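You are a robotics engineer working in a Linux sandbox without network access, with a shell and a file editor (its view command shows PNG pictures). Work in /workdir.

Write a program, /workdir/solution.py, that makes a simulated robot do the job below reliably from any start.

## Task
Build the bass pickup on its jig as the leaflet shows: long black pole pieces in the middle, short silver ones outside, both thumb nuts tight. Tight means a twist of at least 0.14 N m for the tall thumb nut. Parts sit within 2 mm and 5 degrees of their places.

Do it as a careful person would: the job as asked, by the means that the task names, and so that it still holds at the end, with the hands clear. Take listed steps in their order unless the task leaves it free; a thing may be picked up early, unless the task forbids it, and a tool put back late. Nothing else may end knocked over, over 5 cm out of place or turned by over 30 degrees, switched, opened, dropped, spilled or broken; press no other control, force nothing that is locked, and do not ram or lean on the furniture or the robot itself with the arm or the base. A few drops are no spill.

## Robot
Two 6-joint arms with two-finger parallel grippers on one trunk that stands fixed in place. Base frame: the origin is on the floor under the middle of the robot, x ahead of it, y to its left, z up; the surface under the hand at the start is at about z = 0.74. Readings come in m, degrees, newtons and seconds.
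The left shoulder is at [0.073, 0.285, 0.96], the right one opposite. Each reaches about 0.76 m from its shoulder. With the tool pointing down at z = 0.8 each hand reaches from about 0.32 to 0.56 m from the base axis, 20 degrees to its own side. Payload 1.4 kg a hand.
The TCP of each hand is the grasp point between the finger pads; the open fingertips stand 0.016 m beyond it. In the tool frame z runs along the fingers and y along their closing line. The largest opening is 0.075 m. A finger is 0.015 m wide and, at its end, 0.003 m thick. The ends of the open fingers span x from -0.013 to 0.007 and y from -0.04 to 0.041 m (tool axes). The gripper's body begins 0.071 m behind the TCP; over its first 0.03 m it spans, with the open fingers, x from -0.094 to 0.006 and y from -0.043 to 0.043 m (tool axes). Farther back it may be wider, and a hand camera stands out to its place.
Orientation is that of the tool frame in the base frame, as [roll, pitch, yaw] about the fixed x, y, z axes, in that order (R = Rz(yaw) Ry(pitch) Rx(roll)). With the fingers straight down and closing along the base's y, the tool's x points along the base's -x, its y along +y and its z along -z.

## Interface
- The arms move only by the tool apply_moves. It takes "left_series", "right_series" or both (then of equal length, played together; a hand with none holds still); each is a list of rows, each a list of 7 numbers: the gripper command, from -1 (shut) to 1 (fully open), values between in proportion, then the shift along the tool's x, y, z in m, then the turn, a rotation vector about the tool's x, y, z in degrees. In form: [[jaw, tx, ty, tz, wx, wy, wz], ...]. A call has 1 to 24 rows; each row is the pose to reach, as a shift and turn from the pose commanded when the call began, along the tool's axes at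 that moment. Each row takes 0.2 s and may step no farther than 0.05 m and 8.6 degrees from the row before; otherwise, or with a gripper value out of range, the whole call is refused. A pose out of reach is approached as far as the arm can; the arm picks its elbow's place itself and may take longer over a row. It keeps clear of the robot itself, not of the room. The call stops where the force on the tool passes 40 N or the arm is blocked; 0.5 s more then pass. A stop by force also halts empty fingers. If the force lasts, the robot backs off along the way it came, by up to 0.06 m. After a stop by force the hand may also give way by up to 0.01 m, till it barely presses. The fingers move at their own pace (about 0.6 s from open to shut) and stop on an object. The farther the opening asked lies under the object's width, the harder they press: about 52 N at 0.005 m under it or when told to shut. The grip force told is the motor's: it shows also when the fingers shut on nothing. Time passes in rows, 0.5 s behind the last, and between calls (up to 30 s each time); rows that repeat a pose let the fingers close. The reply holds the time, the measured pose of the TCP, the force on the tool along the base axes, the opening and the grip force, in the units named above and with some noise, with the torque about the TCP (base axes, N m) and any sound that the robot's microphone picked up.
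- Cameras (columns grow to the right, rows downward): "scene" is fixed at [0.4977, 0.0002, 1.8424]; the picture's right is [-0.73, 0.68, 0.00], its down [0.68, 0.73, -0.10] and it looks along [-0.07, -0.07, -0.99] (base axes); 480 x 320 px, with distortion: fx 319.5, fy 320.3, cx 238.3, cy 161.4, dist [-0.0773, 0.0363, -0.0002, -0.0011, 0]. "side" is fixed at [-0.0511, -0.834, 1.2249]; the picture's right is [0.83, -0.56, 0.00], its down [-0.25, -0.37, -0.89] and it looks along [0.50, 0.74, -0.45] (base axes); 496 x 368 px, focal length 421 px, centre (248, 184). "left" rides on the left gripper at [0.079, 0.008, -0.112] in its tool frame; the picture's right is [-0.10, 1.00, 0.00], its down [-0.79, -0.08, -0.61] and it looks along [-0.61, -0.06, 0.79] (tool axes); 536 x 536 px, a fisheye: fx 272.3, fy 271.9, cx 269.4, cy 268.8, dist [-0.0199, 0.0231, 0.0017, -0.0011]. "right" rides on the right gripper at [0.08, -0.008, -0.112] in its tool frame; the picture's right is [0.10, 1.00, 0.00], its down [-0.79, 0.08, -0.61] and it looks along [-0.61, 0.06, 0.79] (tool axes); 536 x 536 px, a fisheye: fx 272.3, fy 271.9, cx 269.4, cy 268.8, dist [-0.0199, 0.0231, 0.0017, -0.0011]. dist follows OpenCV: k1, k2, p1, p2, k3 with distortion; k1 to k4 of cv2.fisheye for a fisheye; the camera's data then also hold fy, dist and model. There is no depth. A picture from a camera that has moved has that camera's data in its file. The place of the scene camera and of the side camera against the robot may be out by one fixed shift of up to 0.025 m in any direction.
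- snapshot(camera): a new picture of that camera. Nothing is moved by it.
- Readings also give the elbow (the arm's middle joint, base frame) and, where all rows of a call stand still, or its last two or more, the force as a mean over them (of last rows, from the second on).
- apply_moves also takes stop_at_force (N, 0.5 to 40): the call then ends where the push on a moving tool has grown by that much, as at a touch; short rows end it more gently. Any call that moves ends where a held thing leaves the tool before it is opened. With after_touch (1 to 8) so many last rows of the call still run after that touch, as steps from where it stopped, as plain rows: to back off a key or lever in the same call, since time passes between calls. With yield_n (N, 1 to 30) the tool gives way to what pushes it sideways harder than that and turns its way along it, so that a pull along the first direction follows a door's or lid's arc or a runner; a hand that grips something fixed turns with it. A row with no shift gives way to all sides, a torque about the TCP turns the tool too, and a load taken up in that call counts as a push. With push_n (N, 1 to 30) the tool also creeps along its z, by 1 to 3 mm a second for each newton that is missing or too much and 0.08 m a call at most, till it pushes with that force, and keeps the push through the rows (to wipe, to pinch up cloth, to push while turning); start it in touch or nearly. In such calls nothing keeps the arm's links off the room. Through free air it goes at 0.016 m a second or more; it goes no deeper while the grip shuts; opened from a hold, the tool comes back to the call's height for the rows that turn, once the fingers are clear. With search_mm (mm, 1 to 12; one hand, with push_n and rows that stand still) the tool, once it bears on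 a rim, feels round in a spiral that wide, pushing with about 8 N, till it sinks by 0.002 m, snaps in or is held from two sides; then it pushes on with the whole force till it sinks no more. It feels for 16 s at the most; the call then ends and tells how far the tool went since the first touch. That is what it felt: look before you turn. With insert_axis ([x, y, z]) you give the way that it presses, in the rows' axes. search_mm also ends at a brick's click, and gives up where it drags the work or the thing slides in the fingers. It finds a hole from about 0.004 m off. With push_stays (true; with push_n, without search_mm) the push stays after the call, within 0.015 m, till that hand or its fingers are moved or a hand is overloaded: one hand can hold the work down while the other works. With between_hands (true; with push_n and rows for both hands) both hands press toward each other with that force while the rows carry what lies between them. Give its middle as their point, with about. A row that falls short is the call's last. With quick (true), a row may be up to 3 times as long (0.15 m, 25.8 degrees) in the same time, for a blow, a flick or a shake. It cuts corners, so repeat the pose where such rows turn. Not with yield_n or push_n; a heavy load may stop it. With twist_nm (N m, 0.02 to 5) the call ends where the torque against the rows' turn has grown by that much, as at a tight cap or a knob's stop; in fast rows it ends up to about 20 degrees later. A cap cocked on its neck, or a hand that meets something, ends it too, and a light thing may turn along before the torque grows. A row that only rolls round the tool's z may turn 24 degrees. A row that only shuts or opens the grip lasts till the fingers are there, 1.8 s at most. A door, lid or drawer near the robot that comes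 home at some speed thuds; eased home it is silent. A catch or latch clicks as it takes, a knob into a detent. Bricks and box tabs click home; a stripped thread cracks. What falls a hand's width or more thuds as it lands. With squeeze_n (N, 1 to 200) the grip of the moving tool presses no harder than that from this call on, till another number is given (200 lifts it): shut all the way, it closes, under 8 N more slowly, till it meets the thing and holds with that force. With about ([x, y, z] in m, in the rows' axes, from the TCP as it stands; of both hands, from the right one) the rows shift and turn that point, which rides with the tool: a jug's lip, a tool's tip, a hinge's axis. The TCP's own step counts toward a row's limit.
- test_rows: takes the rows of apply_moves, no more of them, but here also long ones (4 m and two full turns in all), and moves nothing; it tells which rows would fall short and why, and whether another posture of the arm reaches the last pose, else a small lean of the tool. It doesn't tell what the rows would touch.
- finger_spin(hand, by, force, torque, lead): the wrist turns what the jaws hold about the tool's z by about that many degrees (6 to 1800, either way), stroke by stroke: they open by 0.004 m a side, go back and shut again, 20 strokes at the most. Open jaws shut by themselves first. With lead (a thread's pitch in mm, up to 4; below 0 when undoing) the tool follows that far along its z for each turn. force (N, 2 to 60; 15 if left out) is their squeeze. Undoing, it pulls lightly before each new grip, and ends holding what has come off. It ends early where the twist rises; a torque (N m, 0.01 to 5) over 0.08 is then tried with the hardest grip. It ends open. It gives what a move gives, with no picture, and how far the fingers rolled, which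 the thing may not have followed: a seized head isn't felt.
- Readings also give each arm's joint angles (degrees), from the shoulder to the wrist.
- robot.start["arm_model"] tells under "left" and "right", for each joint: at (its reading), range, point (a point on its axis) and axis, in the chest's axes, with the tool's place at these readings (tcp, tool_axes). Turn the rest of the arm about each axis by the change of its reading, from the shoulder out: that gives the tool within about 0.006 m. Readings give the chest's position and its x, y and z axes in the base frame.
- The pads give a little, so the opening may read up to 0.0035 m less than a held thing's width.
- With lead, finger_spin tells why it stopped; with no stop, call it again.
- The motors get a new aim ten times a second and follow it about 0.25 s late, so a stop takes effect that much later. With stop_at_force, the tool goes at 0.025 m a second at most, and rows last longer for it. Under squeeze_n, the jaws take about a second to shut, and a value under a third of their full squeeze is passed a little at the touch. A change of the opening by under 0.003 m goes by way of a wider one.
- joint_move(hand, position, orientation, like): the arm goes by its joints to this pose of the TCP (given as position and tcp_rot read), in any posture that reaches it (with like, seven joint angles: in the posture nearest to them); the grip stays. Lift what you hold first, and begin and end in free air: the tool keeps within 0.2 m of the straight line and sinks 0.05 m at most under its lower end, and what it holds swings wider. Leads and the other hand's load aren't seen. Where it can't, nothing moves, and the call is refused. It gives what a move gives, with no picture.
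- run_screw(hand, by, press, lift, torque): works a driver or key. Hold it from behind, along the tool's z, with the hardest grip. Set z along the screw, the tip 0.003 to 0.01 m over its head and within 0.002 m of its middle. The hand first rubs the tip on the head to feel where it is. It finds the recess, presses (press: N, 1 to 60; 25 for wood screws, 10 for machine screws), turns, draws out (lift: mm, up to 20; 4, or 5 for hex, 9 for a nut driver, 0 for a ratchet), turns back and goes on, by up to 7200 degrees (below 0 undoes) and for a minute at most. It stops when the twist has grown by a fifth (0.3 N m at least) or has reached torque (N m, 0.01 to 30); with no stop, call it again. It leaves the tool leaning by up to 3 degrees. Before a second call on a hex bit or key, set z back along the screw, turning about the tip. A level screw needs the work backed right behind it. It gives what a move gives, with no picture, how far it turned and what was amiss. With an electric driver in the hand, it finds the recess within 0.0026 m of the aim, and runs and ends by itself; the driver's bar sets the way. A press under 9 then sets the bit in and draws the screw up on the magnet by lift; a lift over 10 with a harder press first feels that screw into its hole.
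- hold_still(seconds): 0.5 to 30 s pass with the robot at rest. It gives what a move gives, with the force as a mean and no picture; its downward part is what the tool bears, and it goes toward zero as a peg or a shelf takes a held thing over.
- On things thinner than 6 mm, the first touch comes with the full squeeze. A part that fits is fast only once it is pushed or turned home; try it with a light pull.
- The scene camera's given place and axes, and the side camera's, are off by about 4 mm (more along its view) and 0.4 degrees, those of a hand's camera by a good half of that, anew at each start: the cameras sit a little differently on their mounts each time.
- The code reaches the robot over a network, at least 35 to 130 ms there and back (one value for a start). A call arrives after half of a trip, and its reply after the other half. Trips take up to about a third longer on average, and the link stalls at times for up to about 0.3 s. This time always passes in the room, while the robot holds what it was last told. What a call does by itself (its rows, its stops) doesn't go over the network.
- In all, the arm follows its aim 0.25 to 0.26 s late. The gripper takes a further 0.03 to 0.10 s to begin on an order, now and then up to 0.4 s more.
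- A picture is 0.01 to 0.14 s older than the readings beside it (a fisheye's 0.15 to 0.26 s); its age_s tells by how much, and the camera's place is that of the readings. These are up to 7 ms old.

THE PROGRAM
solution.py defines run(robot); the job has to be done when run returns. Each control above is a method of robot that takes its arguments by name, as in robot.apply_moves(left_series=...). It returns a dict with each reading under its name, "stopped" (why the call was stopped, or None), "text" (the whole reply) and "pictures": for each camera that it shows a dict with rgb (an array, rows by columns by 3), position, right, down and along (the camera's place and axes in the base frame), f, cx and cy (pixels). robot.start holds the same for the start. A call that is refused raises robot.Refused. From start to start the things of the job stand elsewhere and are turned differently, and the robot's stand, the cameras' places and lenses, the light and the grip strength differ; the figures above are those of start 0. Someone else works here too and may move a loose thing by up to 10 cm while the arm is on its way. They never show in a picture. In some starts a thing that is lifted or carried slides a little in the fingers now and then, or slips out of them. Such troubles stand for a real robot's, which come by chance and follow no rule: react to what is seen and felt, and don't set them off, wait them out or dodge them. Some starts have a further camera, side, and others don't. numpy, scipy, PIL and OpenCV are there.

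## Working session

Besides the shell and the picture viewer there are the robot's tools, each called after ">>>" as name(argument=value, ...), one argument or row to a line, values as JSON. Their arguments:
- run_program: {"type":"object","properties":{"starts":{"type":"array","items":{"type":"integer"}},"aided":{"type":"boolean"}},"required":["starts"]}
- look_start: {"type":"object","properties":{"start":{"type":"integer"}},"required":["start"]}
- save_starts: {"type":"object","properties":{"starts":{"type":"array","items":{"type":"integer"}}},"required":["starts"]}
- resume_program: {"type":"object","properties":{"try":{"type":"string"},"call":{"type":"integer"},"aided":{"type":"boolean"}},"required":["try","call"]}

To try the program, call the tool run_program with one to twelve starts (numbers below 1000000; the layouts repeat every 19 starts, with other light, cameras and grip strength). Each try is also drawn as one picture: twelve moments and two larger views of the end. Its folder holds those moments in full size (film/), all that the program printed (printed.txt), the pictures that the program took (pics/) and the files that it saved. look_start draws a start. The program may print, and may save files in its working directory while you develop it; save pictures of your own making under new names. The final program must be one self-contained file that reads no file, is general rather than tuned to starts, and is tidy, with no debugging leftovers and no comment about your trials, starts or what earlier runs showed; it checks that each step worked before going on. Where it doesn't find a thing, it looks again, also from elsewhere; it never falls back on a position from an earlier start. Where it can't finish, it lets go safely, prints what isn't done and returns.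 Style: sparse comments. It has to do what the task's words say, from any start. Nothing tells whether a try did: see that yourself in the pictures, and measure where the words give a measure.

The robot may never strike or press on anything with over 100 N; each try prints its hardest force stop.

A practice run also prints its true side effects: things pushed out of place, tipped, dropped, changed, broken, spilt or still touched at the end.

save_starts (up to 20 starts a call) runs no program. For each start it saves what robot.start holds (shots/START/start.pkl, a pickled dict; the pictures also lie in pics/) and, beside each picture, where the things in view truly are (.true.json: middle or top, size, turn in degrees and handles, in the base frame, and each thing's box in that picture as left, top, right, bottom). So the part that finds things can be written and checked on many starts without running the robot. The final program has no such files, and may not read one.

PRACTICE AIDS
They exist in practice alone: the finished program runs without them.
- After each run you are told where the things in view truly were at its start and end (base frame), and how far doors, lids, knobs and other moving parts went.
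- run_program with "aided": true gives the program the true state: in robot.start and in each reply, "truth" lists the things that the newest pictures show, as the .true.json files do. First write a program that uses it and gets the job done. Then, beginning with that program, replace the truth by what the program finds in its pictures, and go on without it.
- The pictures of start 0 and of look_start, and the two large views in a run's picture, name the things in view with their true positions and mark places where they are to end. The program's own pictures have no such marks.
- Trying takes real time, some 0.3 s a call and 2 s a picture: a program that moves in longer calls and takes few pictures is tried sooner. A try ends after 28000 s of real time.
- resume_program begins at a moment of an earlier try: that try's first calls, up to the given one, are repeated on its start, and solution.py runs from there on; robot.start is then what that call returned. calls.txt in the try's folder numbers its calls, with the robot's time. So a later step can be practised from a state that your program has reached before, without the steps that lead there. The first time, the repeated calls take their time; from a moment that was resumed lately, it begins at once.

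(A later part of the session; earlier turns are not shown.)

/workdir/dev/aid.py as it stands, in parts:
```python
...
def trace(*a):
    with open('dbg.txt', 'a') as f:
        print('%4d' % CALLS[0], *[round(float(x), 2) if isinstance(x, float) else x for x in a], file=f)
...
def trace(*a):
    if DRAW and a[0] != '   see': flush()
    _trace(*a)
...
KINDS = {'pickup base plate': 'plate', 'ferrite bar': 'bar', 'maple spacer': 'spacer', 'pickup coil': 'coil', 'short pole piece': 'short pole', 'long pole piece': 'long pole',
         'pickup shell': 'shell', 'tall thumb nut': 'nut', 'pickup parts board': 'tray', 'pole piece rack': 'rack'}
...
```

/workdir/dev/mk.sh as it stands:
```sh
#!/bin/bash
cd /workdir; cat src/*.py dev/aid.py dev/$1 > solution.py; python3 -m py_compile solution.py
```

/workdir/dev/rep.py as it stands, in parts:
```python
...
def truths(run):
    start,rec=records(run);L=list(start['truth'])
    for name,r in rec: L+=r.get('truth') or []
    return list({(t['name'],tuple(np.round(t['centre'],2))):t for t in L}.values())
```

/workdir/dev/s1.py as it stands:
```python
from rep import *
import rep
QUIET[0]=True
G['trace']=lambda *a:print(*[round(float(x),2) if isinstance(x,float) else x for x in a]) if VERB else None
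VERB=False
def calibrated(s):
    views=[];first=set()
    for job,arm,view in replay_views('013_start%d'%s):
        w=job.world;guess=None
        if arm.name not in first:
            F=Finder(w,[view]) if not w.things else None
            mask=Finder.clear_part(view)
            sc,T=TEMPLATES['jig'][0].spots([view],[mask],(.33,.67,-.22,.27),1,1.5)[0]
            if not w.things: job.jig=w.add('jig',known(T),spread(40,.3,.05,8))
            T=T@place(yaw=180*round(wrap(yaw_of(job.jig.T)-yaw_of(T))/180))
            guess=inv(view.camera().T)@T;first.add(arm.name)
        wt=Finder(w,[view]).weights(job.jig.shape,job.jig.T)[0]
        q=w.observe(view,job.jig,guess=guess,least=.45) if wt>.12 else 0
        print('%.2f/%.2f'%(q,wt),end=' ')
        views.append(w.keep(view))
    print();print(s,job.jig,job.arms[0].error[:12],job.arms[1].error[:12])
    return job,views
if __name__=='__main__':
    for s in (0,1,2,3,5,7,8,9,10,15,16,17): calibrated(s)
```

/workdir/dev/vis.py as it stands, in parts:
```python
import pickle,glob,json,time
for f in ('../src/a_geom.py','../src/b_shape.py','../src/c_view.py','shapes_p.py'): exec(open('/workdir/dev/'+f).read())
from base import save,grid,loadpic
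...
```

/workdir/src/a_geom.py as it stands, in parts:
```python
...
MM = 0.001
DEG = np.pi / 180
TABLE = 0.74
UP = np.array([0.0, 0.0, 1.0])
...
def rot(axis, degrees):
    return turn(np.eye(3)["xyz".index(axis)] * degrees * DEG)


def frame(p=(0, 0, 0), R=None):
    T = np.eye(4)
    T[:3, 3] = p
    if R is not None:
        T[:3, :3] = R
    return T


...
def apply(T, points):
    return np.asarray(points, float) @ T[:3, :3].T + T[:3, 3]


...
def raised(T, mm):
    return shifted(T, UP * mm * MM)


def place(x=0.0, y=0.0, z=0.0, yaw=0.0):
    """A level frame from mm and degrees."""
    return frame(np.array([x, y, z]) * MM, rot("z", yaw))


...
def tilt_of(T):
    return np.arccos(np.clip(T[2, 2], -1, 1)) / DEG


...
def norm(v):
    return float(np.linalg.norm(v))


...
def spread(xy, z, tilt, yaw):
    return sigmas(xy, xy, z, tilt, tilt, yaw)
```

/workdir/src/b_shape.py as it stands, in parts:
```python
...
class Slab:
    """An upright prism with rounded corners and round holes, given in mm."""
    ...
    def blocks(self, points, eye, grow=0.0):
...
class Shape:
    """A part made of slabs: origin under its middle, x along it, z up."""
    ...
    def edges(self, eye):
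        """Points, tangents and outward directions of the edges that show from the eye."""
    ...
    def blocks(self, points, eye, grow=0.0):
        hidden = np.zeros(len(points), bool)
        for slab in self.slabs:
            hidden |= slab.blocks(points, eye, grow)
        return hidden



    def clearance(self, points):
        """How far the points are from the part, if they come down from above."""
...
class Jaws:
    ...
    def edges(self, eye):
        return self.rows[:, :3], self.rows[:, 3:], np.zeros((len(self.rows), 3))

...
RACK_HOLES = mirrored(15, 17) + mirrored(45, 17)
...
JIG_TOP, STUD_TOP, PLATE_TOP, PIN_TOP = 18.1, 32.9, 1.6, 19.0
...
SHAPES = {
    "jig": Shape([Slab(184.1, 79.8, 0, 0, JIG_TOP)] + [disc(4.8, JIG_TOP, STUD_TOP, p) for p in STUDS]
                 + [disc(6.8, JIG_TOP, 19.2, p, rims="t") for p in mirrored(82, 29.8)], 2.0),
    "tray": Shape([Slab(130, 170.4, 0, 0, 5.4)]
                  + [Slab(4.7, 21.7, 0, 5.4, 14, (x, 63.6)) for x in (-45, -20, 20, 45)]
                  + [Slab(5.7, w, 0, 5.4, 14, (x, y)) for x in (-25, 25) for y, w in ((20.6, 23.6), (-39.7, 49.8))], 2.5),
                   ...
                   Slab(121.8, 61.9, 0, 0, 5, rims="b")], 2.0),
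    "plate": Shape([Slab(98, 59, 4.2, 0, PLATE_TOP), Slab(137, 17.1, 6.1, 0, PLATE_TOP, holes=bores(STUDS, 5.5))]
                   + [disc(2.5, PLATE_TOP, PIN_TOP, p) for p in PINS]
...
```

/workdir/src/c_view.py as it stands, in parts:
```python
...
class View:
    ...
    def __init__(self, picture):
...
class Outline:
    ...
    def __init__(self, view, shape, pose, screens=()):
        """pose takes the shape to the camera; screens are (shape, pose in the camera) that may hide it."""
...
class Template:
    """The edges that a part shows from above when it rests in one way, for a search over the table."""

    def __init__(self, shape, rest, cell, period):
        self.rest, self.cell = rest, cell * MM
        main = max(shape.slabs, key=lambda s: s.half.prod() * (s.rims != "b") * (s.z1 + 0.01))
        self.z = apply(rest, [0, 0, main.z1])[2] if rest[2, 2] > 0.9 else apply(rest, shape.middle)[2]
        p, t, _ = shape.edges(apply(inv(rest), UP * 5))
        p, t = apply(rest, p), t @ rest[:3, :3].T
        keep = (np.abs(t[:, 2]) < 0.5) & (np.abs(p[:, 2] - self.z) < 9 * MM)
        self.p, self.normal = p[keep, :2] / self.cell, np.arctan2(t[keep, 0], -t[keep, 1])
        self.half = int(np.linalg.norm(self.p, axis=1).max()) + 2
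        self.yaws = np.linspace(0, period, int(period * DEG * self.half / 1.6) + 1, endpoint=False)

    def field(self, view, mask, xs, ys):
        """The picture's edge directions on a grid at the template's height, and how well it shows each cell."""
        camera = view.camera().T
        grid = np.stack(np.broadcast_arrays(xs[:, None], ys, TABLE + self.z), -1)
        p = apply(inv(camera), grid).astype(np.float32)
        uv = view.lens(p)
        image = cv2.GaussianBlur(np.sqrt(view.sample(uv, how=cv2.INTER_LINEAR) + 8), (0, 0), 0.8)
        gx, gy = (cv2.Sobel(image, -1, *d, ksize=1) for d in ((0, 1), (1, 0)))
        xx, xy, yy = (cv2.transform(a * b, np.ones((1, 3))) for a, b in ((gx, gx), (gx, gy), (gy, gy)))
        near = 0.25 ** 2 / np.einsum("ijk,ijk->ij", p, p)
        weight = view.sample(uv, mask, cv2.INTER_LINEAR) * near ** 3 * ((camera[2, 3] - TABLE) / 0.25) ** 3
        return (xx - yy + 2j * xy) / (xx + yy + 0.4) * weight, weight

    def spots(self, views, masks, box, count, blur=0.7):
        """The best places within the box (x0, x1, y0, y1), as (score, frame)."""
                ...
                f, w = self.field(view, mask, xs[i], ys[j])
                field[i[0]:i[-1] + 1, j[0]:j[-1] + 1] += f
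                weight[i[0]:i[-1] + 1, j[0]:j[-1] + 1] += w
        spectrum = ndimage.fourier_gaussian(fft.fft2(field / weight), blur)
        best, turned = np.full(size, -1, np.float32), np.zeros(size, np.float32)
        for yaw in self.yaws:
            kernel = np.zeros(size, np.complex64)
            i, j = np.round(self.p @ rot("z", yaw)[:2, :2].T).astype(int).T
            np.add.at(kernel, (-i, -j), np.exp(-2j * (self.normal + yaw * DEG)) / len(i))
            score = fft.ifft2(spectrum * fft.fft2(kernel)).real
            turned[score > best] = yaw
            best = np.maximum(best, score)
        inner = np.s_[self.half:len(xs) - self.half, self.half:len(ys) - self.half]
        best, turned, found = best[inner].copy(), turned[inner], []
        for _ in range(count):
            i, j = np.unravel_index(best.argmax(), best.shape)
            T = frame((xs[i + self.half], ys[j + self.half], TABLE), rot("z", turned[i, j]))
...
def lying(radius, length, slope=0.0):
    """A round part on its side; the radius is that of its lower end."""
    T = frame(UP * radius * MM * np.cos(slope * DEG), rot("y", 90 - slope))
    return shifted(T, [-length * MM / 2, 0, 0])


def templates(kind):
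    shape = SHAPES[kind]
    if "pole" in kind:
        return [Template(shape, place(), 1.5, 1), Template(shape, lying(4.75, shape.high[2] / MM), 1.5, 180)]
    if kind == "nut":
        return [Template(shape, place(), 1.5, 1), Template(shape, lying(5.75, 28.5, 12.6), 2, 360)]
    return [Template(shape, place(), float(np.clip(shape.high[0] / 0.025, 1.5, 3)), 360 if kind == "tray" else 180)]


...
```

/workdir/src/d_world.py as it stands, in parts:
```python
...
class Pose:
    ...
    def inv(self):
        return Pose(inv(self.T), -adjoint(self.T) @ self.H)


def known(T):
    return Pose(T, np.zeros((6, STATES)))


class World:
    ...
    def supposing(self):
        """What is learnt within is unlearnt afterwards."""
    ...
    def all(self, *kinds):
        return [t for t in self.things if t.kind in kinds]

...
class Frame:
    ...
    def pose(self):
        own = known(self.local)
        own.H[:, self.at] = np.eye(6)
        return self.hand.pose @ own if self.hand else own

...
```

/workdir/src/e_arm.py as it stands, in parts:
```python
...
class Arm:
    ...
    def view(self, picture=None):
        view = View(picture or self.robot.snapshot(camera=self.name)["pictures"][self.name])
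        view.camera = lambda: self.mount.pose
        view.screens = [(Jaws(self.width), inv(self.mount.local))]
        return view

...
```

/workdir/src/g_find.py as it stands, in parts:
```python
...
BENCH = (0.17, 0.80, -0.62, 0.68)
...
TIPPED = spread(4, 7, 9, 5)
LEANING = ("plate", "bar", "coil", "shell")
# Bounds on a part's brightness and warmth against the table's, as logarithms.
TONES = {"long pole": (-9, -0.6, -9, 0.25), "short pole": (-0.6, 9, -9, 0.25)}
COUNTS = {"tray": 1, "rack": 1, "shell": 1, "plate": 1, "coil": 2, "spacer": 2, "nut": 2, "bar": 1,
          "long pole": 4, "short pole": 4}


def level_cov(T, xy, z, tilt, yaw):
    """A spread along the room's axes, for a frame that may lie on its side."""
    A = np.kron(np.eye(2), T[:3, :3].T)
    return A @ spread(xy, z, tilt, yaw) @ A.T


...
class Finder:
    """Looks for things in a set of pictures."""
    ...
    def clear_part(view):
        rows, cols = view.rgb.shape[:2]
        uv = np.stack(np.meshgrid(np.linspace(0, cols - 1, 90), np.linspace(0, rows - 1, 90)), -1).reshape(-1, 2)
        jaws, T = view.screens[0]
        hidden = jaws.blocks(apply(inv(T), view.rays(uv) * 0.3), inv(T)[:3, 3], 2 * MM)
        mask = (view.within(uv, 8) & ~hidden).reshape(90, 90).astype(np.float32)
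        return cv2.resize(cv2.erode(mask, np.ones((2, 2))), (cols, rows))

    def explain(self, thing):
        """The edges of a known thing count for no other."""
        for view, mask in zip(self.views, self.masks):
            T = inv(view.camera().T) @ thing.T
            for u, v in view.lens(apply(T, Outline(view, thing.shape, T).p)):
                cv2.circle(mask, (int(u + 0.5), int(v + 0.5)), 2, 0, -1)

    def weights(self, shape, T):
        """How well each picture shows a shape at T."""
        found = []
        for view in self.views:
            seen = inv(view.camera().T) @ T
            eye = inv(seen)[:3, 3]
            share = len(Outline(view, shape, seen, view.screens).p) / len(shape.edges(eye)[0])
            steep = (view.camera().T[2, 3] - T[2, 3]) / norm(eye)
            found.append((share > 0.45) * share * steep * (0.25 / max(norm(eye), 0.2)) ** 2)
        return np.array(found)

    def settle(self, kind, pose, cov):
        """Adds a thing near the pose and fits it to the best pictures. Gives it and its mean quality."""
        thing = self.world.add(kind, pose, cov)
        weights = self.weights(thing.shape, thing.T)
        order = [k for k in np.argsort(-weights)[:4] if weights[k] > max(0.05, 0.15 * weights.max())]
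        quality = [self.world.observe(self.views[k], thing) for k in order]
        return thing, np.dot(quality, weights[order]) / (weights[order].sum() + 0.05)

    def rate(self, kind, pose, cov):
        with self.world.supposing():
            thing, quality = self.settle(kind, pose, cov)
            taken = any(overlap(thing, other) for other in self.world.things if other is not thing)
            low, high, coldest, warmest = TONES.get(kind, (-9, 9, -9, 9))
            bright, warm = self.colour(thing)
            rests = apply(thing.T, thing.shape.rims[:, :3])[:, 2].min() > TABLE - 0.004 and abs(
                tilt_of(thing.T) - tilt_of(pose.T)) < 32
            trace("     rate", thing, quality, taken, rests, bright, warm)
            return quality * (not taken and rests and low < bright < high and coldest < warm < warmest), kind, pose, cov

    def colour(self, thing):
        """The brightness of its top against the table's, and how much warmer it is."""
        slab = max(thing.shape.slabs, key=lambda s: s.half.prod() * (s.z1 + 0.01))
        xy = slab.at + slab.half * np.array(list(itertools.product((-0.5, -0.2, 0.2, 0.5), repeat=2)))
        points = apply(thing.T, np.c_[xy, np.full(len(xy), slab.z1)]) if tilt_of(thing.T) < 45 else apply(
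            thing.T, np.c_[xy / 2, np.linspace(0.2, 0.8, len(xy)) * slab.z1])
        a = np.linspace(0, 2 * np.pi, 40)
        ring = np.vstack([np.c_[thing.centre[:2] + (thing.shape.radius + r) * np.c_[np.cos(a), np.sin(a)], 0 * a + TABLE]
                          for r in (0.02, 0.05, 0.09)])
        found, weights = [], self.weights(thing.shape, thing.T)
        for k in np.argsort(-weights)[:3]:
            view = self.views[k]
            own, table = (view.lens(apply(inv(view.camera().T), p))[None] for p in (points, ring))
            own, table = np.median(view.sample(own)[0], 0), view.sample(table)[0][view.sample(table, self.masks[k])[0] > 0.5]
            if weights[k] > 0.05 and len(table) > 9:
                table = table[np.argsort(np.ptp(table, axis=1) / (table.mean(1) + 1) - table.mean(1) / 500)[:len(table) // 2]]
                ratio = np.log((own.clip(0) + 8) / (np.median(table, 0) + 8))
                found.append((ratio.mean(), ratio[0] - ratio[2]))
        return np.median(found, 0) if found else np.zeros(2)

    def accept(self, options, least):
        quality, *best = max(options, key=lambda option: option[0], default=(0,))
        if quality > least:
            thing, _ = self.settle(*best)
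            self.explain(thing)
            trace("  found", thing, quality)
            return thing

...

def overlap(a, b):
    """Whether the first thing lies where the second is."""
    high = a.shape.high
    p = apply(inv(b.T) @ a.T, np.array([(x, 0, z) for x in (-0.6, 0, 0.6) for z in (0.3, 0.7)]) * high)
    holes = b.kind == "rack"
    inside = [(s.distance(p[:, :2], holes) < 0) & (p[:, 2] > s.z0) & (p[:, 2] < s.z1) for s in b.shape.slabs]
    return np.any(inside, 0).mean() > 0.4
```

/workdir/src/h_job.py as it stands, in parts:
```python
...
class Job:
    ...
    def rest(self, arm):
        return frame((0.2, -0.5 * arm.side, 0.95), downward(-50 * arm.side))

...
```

View /workdir/v/a.png

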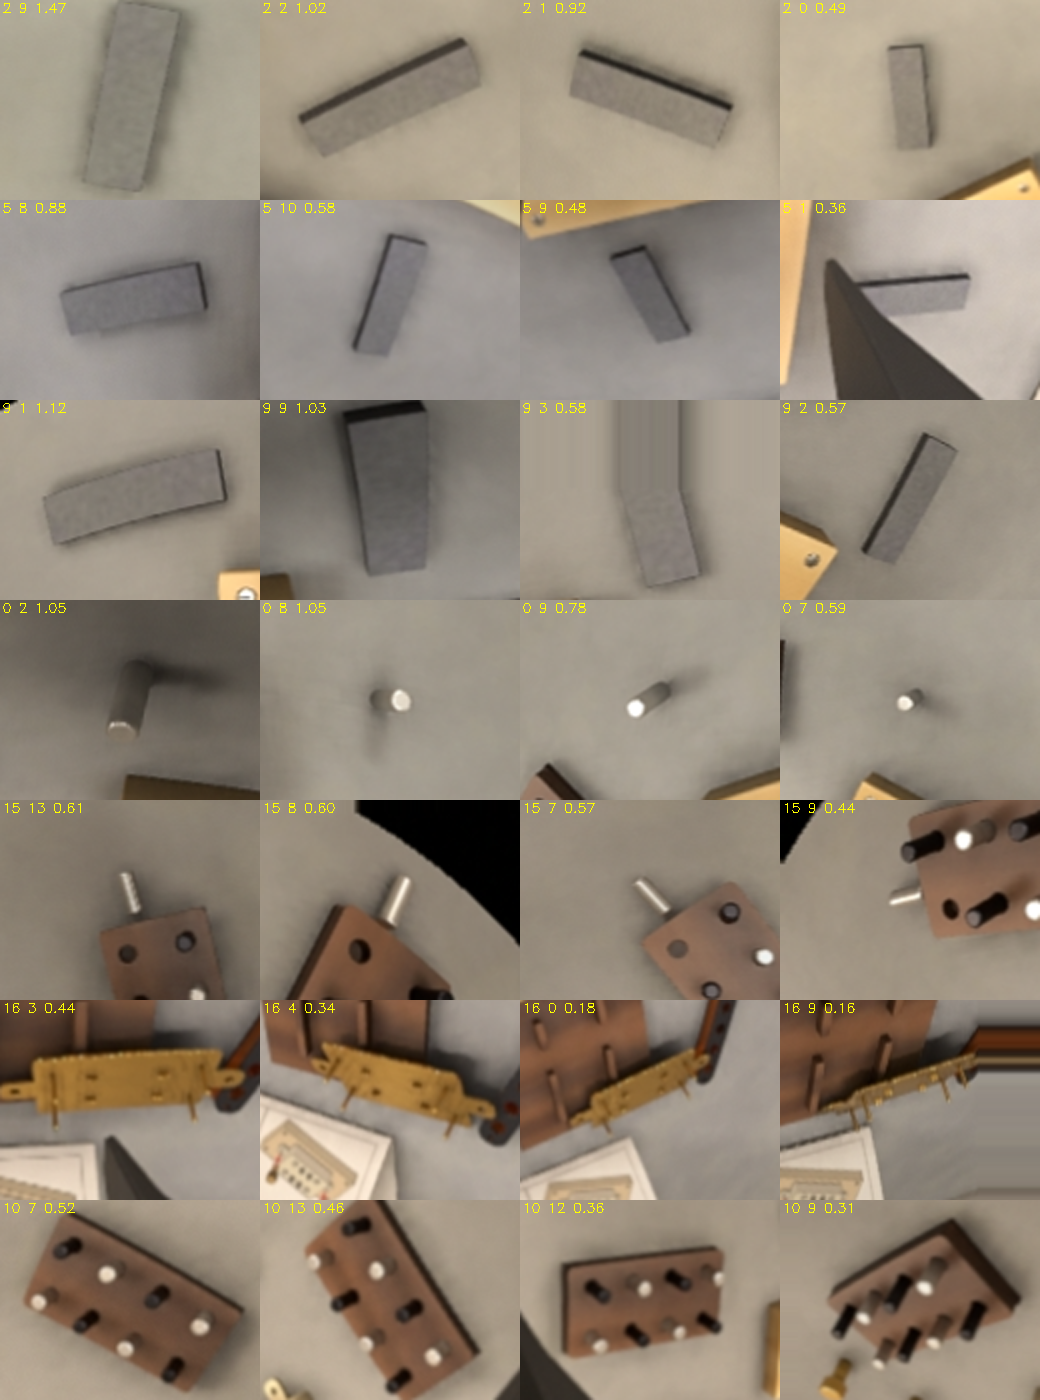

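```bash
cd /workdir; python3 - <<'E'
s=open('src/b_shape.py').read()
s=s.replace('''    "plate": Shape(''','''    "leaflet": Shape([Slab(420, 281, 0, -1, 0, rims="t")], 6.0),
    "plate": Shape(''')
s=s.replace("        return hidden\n\n\n\n    def clearance","        return hidden\n\n    def clearance")
open('src/b_shape.py','w').write(s)
s=open('src/c_view.py').read()
a=s.index("    def __init__(self, shape, rest, cell, period):");b=s.index("    def field(")
s=s[:a]+'''    def __init__(self, shape, rest, height, cell, yaws=(0, 180)):
        self.rest, self.z, self.cell = rest, height * MM, cell * MM
        p, t, _ = shape.edges(apply(inv(rest), UP * 5))
        p, t = apply(rest, p), t @ rest[:3, :3].T
        keep = (np.abs(t[:, 2]) < 0.5) & (np.abs(p[:, 2] - self.z) < 8 * MM)
        self.p = p[keep, :2] / self.cell
        way = np.exp(2j * np.arctan2(t[keep, 0], -t[keep, 1]))
        weight = 1 / (1 + 0.9 * (way * way.mean().conj()).real)
        self.taps = way.conj() * weight / weight.sum()
        self.half = int(np.linalg.norm(self.p, axis=1).max()) + 2
        self.yaws = np.arange(*yaws, 1.7 / self.half / DEG)

'''+s[b:]
s=s.replace("np.exp(-2j * (self.normal + yaw * DEG)) / len(i))","self.taps * np.exp(-2j * yaw * DEG))").replace("(xx + yy + 0.4)","(xx + yy + 0.15)")
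a=s.index("def templates(kind):")
s=s[:a]+'''def templates(kind, *rests):
    return kind, [Template(SHAPES[kind], *rest) for rest in rests]


TEMPLATES = dict([
    templates("jig", (place(), JIG_TOP, 3, (55, 125))),
    templates("leaflet", (frame(UP * 0.132, rot("x", 70)), 0, 5, (-125, -55))),
    templates("tray", (place(), 7, 3, (0, 360))),
    templates("rack", (place(), 12, 2.5)),
    templates("shell", (place(), 21.5, 2.5)),
    templates("plate", (place(), 3, 2.5)),
    templates("coil", (place(), 12.6, 2)),
    templates("bar", (place(), 6, 2)),
    templates("spacer", (place(), 6, 1.5)),
    templates("nut", (place(), 28.5, 1.5, (0, 1)), (lying(5.75, 28.5, 12.6), 9, 2, (0, 360))),
    templates("long pole", (place(), 27.5, 1.5, (0, 1)), (lying(4.75, 28), 5, 1.5)),
    templates("short pole", (place(), 24.5, 1.5, (0, 1)), (lying(4.75, 25), 5, 1.5))])
'''
open('src/c_view.py','w').write(s)

s=open('src/g_find.py').read()
a=s.index("LEANING =");b=s.index("def level_cov")
s=s[:a]+'''LEANING = ("plate", "bar", "coil", "shell")

# How many there are, the least quality of a find, and bounds on its brightness and warmth against the table's.
Looks = collections.namedtuple("Looks", "count least bright warm")
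ANY = (-9, 9)
LOOKS = {"leaflet": Looks(1, 0.3, ANY, ANY), "tray": Looks(1, 0.42, ANY, ANY), "rack": Looks(1, 0.42, ANY, ANY),
         "shell": Looks(1, 0.5, ANY, ANY), "plate": Looks(1, 0.48, ANY, ANY), "coil": Looks(2, 0.48, ANY, ANY),
         "spacer": Looks(2, 0.45, ANY, ANY), "nut": Looks(2, 0.45, ANY, ANY), "bar": Looks(1, 0.45, ANY, ANY),
         "long pole": Looks(4, 0.4, (-9, -0.6), (-9, 0.25)), "short pole": Looks(4, 0.33, (-0.6, 9), (-9, 0.25))}


'''+s[b:]
s=s.replace('''            T = inv(view.camera().T) @ thing.T
            for u, v in''','''            T = inv(view.camera().T) @ thing.T
            if thing.kind == "leaflet":
                rays = apply(inv(T), view.rays(GRID * mask.shape[::-1]) * 0.8)
                clear = ~thing.shape.blocks(rays, inv(T)[:3, 3], 6 * MM)
                mask *= cv2.resize(clear.reshape(90, 90).astype(np.float32), mask.shape[::-1]) ** 2
            for u, v in''')
s=s.replace('''        uv = np.stack(np.meshgrid(np.linspace(0, cols - 1, 90), np.linspace(0, rows - 1, 90)), -1).reshape(-1, 2)
''','''        uv = GRID * (cols, rows)
''')
s=s.replace("SLID =","GRID = (np.mgrid[:90, :90][::-1].reshape(2, -1).T + 0.5) / 90\nSLID =")
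s=s.replace("found.append((share > 0.45) * share","found.append((share > (0.2 if shape.radius > 0.2 else 0.45)) * share")
a=s.index("    def rate(self");b=s.index("    def colour(")
s=s[:a]+'''    def rate(self, kind, pose, cov):
        with self.world.supposing():
            thing, quality = self.settle(kind, pose, cov)
            taken = any(overlap(thing, other) for other in self.world.things if other is not thing)
            rests = apply(thing.T, thing.shape.rims[:, :3])[:, 2].min() > TABLE - 0.005 and abs(
                tilt_of(thing.T) - tilt_of(pose.T)) < 32
            trace("     rate", thing, quality, taken, rests, self.colour(thing))
            return quality * (not taken and rests and self.coloured(thing)), kind, pose, cov

    def coloured(self, thing):
        return all(low < value < high for value, (low, high) in zip(self.colour(thing), LOOKS[thing.kind][2:]))

'''+s[b:]
a=s.index("    def accept(self");b=s.index("def overlap")
s=s[:a]+'''    def accept(self, options):
        quality, kind, *best = max(options, key=lambda option: option[0], default=(0, "nut"))
        if quality > LOOKS[kind].least:
            thing, _ = self.settle(kind, *best)
            self.explain(thing)
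            trace("  found", thing, quality, *self.colour(thing))
            return thing

    def missing(self, kind):
        return LOOKS[kind].count - len(self.world.all(kind))

    def search(self, kind, box=BENCH):
        options, least = [], LOOKS[kind].least
        for template in TEMPLATES[kind]:
            for score, T in template.spots(self.views, self.masks, box, self.missing(kind) + 3):
                trace("    spot", score)
                options.append(self.rate(kind, known(T), level_cov(T, *((20, 1, 1, 3) if kind == "leaflet" else (3, 0.2, 0.2, 3)))))
                if kind in LEANING and options[-1][0] < 0.6:
                    leaning = self.rate(kind, known(raised(T, 7)), spread(6, 7, 12, 5))
                    options[-1] = leaning if leaning[0] > options[-1][0] + 0.06 else options[-1]
                if sum(option[0] > least + 0.12 for option in options) >= self.missing(kind):
                    break
        while self.missing(kind) and self.accept(options):
            options = [self.rate(*option[1:]) for option in options if option[0] > least and self.missing(kind)]

    def search_holders(self):
        for rack, hole in itertools.product(self.world.all("rack"), RACK_HOLES):
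            self.accept([self.rate(kind, rack.pose @ place(*hole, 5), spread(0.5, 0.2, 1, 0.1))
                         for kind in ("long pole", "short pole") if self.missing(kind)])
        for tray, x in itertools.product(self.world.all("tray"), (32.5, -32.5)):
            if self.missing("spacer"):
                self.accept([self.rate("spacer", tray.pose @ place(x, 63.6, 14), spread(1.5, 0.3, 0.5, 2))])

    def search_all(self, kinds=LOOKS, box=BENCH):
        for kind in kinds:
            if kind in ("spacer", "long pole", "short pole"):
                self.search_holders()
            if self.missing(kind):
                self.search(kind, box)


'''+s[b:]
open('src/g_find.py','w').write(s)
E
cd dev; ./mk.sh d1.py; cat > s2.py <<'E'
import s1
from s1 import *
def survey(s):
    job,views=calibrated(s);s1.VERB=True;t0=time.time()
    F=Finder(job.world,views);F.search_all()
    s1.VERB=False
    for t in truths('013_start%d'%s):
        if t['name'] not in KINDS: continue
        k=KINDS[t['name']];c=[x for x in job.world.all(k)];d=min([norm(x.centre-t['centre']) for x in c]+[9])
        if d>.004: print('TRUTH',k,t['centre'],t['tilt'],round(d*1e3,1))
    print('COUNT',s,{k:F.missing(k) for k in LOOKS if F.missing(k)},job.world.all('leaflet'),round(time.time()-t0))
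for s in sys.argv[1:]: survey(int(s))
E
cat > sall.sh <<'E'
(python3 s2.py 0 1 2 3 5 7 > /tmp/sa.txt 2>&1 &  python3 s2.py 8 9 10 15 16 17 > /tmp/sb.txt 2>&1; wait); cat /tmp/sa.txt /tmp/sb.txt | grep -E "TRUTH|COUNT|Error|line"
cat /tmp/sa.txt /tmp/sb.txt | grep found | sed 's/(.*) / /; s/ pole/pole/' | python3 -c "
import sys,collections,numpy as np
D=collections.defaultdict(list)
for l in sys.stdin: p=l.split();D[p[1]].append(list(map(float,p[2:])))
for k,v in D.items(): print(k,len(v),*[np.percentile(c,[0,10,50,90,100]).round(2) for c in np.array(v).T])"
E
bash sall.sh
```

```text
  File "/workdir/dev/s2.py", line 12, in <module>
  File "/workdir/dev/s2.py", line 5, in survey
  File "<string>", line 1212, in search_all
  File "<string>", line 1190, in search
  File "<string>", line 1144, in rate
  File "<string>", line 1137, in settle
  File "<string>", line 1129, in weights
ZeroDivisionError: division by zero
  File "/workdir/dev/s2.py", line 12, in <module>
  File "/workdir/dev/s2.py", line 5, in survey
  File "<string>", line 1212, in search_all
  File "<string>", line 1190, in search
  File "<string>", line 1144, in rate
  File "<string>", line 1137, in settle
  File "<string>", line 1129, in weights
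ZeroDivisionError: division by zero
```

```bash
cd /workdir; ls; ls src dev; wc -l src/*.py dev/*.py; cat src/a_geom.py src/b_shape.py
```

```text
__pycache__
dev
kin_check.py
mont.py
pics
runs
shots
solution.py
src
src_old
start0
tab.py
v
dev:
aid.py
base.py
brief.sh
cal.py
d1.py
e1.py
e2.py
e3.py
e4.py
e5.py
e6.py
e7.py
fake.py
jigposes.pkl
jigposes2.pkl
lib0.py
mk.sh
o1.py
o10.py
o2.py
o3.py
o4.py
o5.py
o6.py
o7.py
o8.py
o9.py
ov.py
p1.py
p2.py
p3.py
p4.py
p5.py
p6.py
p7.py
p8.py
rep.py
s1.py
s2.py
s3.py
s4.py
s5.py
s6.py
s7.py
s8.py
sall.sh
shapes_p.py
vis.py
x1.py
x2.py

src:
a_geom.py
b_shape.py
c_view.py
d_world.py
e_arm.py
f_plan.py
g_find.py
h_job.py
   110 src/a_geom.py
   205 src/b_shape.py
   251 src/c_view.py
   176 src/d_world.py
   224 src/e_arm.py
    98 src/f_plan.py
   157 src/g_find.py
   208 src/h_job.py
    92 dev/aid.py
    33 dev/base.py
    32 dev/cal.py
    21 dev/d1.py
    16 dev/e1.py
    24 dev/e2.py
    15 dev/e3.py
    19 dev/e4.py
    20 dev/e5.py
    23 dev/e6.py
    21 dev/e7.py
    27 dev/fake.py
    71 dev/lib0.py
    11 dev/o1.py
    41 dev/o10.py
    17 dev/o2.py
     9 dev/o3.py
    11 dev/o4.py
    13 dev/o5.py
    15 dev/o6.py
    40 dev/o7.py
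     6 dev/o8.py
    18 dev/o9.py
    17 dev/ov.py
     9 dev/p1.py
    17 dev/p2.py
    39 dev/p3.py
    29 dev/p4.py
    21 dev/p5.py
    32 dev/p6.py
    23 dev/p7.py
    10 dev/p8.py
    24 dev/rep.py
    24 dev/s1.py
    12 dev/s2.py
     7 dev/s3.py
    36 dev/s4.py
    30 dev/s5.py
    16 dev/s6.py
    11 dev/s7.py
    10 dev/s8.py
    52 dev/shapes_p.py
    20 dev/vis.py
    15 dev/x1.py
    24 dev/x2.py
  2502 total
"""Builds the two-coil bass pickup on its jig."""
import collections
import contextlib
import itertools

import cv2
import numpy as np
from scipy import fft, ndimage
from scipy.spatial import ConvexHull
from scipy.spatial.transform import Rotation

cv2.setNumThreads(1)
MM = 0.001
DEG = np.pi / 180
TABLE = 0.74
UP = np.array([0.0, 0.0, 1.0])
UNITS = np.array([MM] * 3 + [DEG] * 3)
SIDE = {"left": -1, "right": 1}


# ---------------------------------------------------------------- frames

def turn(vector):
    return cv2.Rodrigues(np.asarray(vector, float))[0]


def turn_of(R):
    return Rotation.from_matrix(R[:3, :3]).as_rotvec()


def rot(axis, degrees):
    return turn(np.eye(3)["xyz".index(axis)] * degrees * DEG)


def frame(p=(0, 0, 0), R=None):
    T = np.eye(4)
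    T[:3, 3] = p
    if R is not None:
        T[:3, :3] = R
    return T


def inv(T):
    R = T[:3, :3].T
    return frame(-R @ T[:3, 3], R)


def apply(T, points):
    return np.asarray(points, float) @ T[:3, :3].T + T[:3, 3]


def twist(x):
    return frame(x[:3], turn(x[3:]))


def untwist(T):
    return np.r_[T[:3, 3], turn_of(T)]


def adjoint(T):
    A = np.zeros((6, 6))
    A[:3, :3] = A[3:, 3:] = T[:3, :3]
    A[:3, 3:] = np.cross(T[:3, 3], T[:3, :3].T).T
    return A


def shifted(T, by):
    return frame(T[:3, 3] + by, T[:3, :3])


def raised(T, mm):
    return shifted(T, UP * mm * MM)


def place(x=0.0, y=0.0, z=0.0, yaw=0.0):
    """A level frame from mm and degrees."""
    return frame(np.array([x, y, z]) * MM, rot("z", yaw))


def levelled(T, z):
    return frame((*T[:2, 3], z), rot("z", yaw_of(T)))


def yaw_of(T):
    return np.arctan2(T[1, 0], T[0, 0]) / DEG


def tilt_of(T):
    return np.arccos(np.clip(T[2, 2], -1, 1)) / DEG


def wrap(degrees, period=360):
    return (degrees + period / 2) % period - period / 2


def norm(v):
    return float(np.linalg.norm(v))


def unit(v):
    return v / (np.linalg.norm(v, axis=-1, keepdims=True) + 1e-12)


def sigmas(*values):
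    """Covariance of a pose from six standard deviations in mm and degrees."""
    return np.diag((np.array(values, float) * UNITS) ** 2)


def spread(xy, z, tilt, yaw):
    return sigmas(xy, xy, z, tilt, tilt, yaw)
# ---------------------------------------------------------------- shapes

class Slab:
    """An upright prism with rounded corners and round holes, given in mm."""

    def __init__(self, length, width, corner, bottom, top, at=(0, 0), holes=(), tone="", rims="tb"):
        self.half = np.array([length, width]) * MM / 2
        self.r = min(corner * MM, *self.half)
        self.z0, self.z1 = bottom * MM, top * MM
        self.at = np.array(at, float) * MM
        self.holes = [(np.array(h[:2]) * MM, h[2] * MM / 2) for h in holes]
        self.tone, self.rims = tone, rims

    def distance(self, xy, holes=True):
        q = np.abs(xy - self.at) - (self.half - self.r)
        d = np.hypot(np.maximum(q[..., 0], 0), np.maximum(q[..., 1], 0))
        d += np.minimum(np.maximum(q[..., 0], q[..., 1]), 0) - self.r
        for c, r in self.holes if holes else ():
            d = np.maximum(d, r - np.hypot(xy[..., 0] - c[0], xy[..., 1] - c[1]))
        return d

    def outline(self, step):
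        """Runs of points with their outward normals."""
        core = self.half - self.r
        for k, sign in itertools.product((0, 1), (1, -1)):
            count = int(round(2 * core[1 - k] / step))
            if count:
                n = np.eye(2)[k] * sign
                along = ((np.arange(count) + 0.5) / count * 2 - 1) * core[1 - k]
                yield self.at + n * self.half + np.outer(along, np.eye(2)[1 - k]), np.tile(n, (count, 1))
        arcs = [(self.at + core * s, self.r, s, 1) for s in QUADRANTS if self.r > 0]
        arcs += [(c, r, s, -1) for c, r in self.holes for s in QUADRANTS]
        for c, r, s, out in arcs:
            count = max(2, int(round(r * np.pi / 2 / step * 1.5)))
            a = (np.arange(count) + 0.5) / count * np.pi / 2
            n = np.c_[np.cos(a), np.sin(a)] * s
            yield c + r * n, n * out

    def flanks(self, eye):
        """Upright edges that show from the eye."""
        core = self.half - self.r
        for s in QUADRANTS:
            c = self.at + core * s
            d = eye[:2] - c
            if self.r == 0:
                if (d * s).max() > 0:
                    yield c, s / np.sqrt(2)
            elif norm(d) > self.r:
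                for side in (1, -1):
                    a = np.arctan2(d[1], d[0]) + side * np.arccos(self.r / norm(d))
                    n = np.array([np.cos(a), np.sin(a)])
                    if (n * s).min() >= 0:
                        yield c + self.r * n, n

    def blocks(self, points, eye, grow=0.0):
        d = eye - points
        d[np.abs(d) < 1e-9] = 1e-9
        a = (np.r_[self.at - self.half, self.z0] - grow - points) / d
        b = (np.r_[self.at + self.half, self.z1] + grow - points) / d
        near = np.maximum(np.minimum(a, b).max(1), 0)
        far = np.minimum(np.maximum(a, b).min(1), 1)
        hit = near < far
        if hit.any():
            t = near[hit, None] + (far - near)[hit, None] * np.linspace(0.02, 0.98, 9)
            xy = points[hit, None, :2] + t[..., None] * d[hit, None, :2]
            hit[hit] = self.distance(xy).min(1) < grow
        return hit


QUADRANTS = [np.array(s, float) for s in itertools.product((1, -1), repeat=2)]


def disc(diameter, bottom, top, at=(0, 0), **more):
    return Slab(diameter, diameter, diameter, bottom, top, at, **more)


def mirrored(x, y):
    return sorted({(sx * x, sy * y) for sx in (1, -1) for sy in (1, -1)})


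class Shape:
    """A part made of slabs: origin under its middle, x along it, z up."""

    def __init__(self, slabs, step=1.5):
        self.slabs, self.step = slabs, step * MM
        self.high = np.max([np.r_[s.at + s.half, s.z1] for s in slabs], 0)
        self.middle = np.array([0, 0, self.high[2] / 2])
        self.radius = norm(self.high - self.middle)
        rows = []
        for slab in slabs:
            for xy, n in slab.outline(self.step):
                for rim, z, up in (("t", slab.z1, 1), ("b", slab.z0, -1)):
                    if rim not in slab.rims:
                        continue
                    keep = np.ones(len(xy), bool)
                    for other in slabs:
                        if other is not slab and other.z0 < z - up * 1e-5 < other.z1:
                            keep &= other.distance(xy + n * 1e-4, holes=False) > 0
                    one = np.ones(len(xy))
                    rows.append(np.c_[xy, z * one, n, 0 * one, up * one][keep])
        self.rims = np.vstack(rows)

    def edges(self, eye):
        """Points, tangents and outward directions of the edges that show from the eye."""
        p, n, up = self.rims[:, :3], self.rims[:, 3:6], self.rims[:, 6]
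        facing = (((eye - p) * n).sum(1) > 0) | ((eye[2] - p[:, 2]) * up > 0)
        rows = [np.c_[p, np.cross(UP, n), n + np.outer(up, UP)][facing]]
        for slab in self.slabs:
            count = int((slab.z1 - slab.z0) / self.step * 1.5)
            if count > 1:
                z = slab.z0 + (np.arange(count) + 0.5) / count * (slab.z1 - slab.z0)
                for xy, out in slab.flanks(eye):
                    row = np.tile(np.r_[xy, 0, UP, out, 0], (count, 1))
                    row[:, 2] = z
                    rows.append(row)
        rows = np.vstack(rows)
        rows = rows[~self.blocks(rows[:, :3] + rows[:, 6:9] * 0.12 * MM, eye)]
        return rows[:, :3], rows[:, 3:6], rows[:, 6:9]

    def blocks(self, points, eye, grow=0.0):
        hidden = np.zeros(len(points), bool)
        for slab in self.slabs:
            hidden |= slab.blocks(points, eye, grow)
        return hidden

    def clearance(self, points):
        """How far the points are from the part, if they come down from above."""
        return np.min([np.maximum(s.distance(points[..., :2], holes=False), points[..., 2] - s.z1)
                       for s in self.slabs], 0)


class Jaws:
    """The fingers and the gripper's body in the tool frame, as the hand's camera sees them."""
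    middle, radius = np.zeros(3), 1.0

    def __init__(self, width):
        inner, tip, kink, corner = (6.5, 0, 15.2), (6.5, 2.6, 15.2), (6.5, 7.35, -11.45), (6.45, 20.2, -42)
        heel, back = (-10.84, -0.23, 8), (-54.9, 2.78, -40)
        waist = [kink, (6.5, 0, -11.45), (-22, 0, -11.45), (-15, 7.35, -11.45)]
        blocks = [waist + [inner, tip, heel, (-1, 0, 15.2), (-1, 1.5, 15.2)],
                  waist + [corner, back, (6.5, 4, -56), (6.5, 27, -56), (-60, 0, -56), (-60, 20, -56)]]
        lines = [(tip, kink, 0.1, 0.9, 16), (kink, corner, 0.08, 0.85, 24), (inner, tip, 0.3, 0.7, 3),
                 (heel, back, 0.1, 0.8, 30)]
        self.hulls = [ConvexHull(np.array(list(itertools.product((-94, 6), (-47, 47), (-56, -200)))) * MM).equations]
        rows = []
        for side in (1, -1):
            def put(p):
                return (np.array(p, float) * MM + [0, width / 2, 0]) * [1, side, 1]
            for a, b, start, end, count in lines:
                a, b = put(a), put(b)
                rows.append(np.c_[a + np.outer(np.linspace(start, end, count), b - a), np.tile(unit(b - a), (count, 1))])
            self.hulls += [ConvexHull(put(block)).equations for block in blocks]
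        self.rows = np.vstack(rows)

    def edges(self, eye):
        return self.rows[:, :3], self.rows[:, 3:], np.zeros((len(self.rows), 3))

    def blocks(self, points, eye, grow=0.0):
        hidden = np.zeros(len(points), bool)
        for planes in self.hulls:
            a, b = points @ planes[:, :3].T + planes[:, 3] - grow, planes[:, :3] @ eye + planes[:, 3] - grow
            t = a / np.where(np.abs(a - b) < 1e-12, 1e-12, a - b)
            hidden |= np.where(a > 0, np.where(b > 0, 2, t), 0).max(1) < np.where(b > 0, t, 1).min(1)
        return hidden


# ---------------------------------------------------------------- the parts

def bores(places, diameter):
    return [(*p, diameter) for p in places]


STUDS, PINS = mirrored(60, 0), mirrored(39.5, 16)
INNER, OUTER = mirrored(9.5, 16), mirrored(28.5, 16)
RACK_HOLES = mirrored(15, 17) + mirrored(45, 17)
COIL_HOLES = bores(mirrored(9.5, 0) + mirrored(28.5, 0), 10)
JIG_TOP, STUD_TOP, PLATE_TOP, PIN_TOP = 18.1, 32.9, 1.6, 19.0


def pole(length):
    return Shape([disc(9.5, 1, length - 1, rims=""), disc(8.9, 0.6, length - 0.6)], 1.0)


SHAPES = {
    "jig": Shape([Slab(184.1, 79.8, 0, 0, JIG_TOP)] + [disc(4.8, JIG_TOP, STUD_TOP, p) for p in STUDS]
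                 + [disc(6.8, JIG_TOP, 19.2, p, rims="t") for p in mirrored(82, 29.8)], 2.0),
    "tray": Shape([Slab(130, 170.4, 0, 0, 5.4)]
                  + [Slab(4.7, 21.7, 0, 5.4, 14, (x, 63.6)) for x in (-45, -20, 20, 45)]
                  + [Slab(5.7, w, 0, 5.4, 14, (x, y)) for x in (-25, 25) for y, w in ((20.6, 23.6), (-39.7, 49.8))], 2.5),
    "rack": Shape([Slab(121.8, 61.9, 4, 5, 12.1, holes=bores(RACK_HOLES, 10.6), rims="t"),
                   Slab(121.8, 61.9, 0, 0, 5, rims="b")], 2.0),
    "leaflet": Shape([Slab(420, 281, 0, -1, 0, rims="t")], 6.0),
    "plate": Shape([Slab(98, 59, 4.2, 0, PLATE_TOP), Slab(137, 17.1, 6.1, 0, PLATE_TOP, holes=bores(STUDS, 5.5))]
                   + [disc(2.5, PLATE_TOP, PIN_TOP, p) for p in PINS]
                   + [Slab(6, 1.5, 0, PLATE_TOP, 4.8, p) for p in mirrored(19, 11.7)]),
    "spacer": Shape([Slab(48, 8, 0, 0, 5.9, holes=bores(mirrored(16, 0), 3.3))], 1.0),
    "bar": Shape([Slab(69, 21, 0, 0, 6)], 1.2),
    "coil": Shape([Slab(90, 20.7, 9.1, 11.4, 12.6, holes=COIL_HOLES + bores(mirrored(39.5, 0), 3.6), rims="t"),
                   Slab(88, 18.7, 9.1, 1.2, 11.4, holes=COIL_HOLES, rims=""), Slab(90, 20.7, 9.1, 0, 1.2, rims="b")]),
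    "long pole": pole(28),
    "short pole": pole(25),
    "shell": Shape([Slab(98.1, 59.1, 4.2, 0, 21.5, holes=bores(INNER + OUTER, 10.4)),
                    Slab(137, 17.1, 6.2, 0, 3, holes=bores(STUDS, 5.5))]),
    "nut": Shape([disc(11.5, 0, 19), disc(20, 19, 28.5)], 1.2),
}
```

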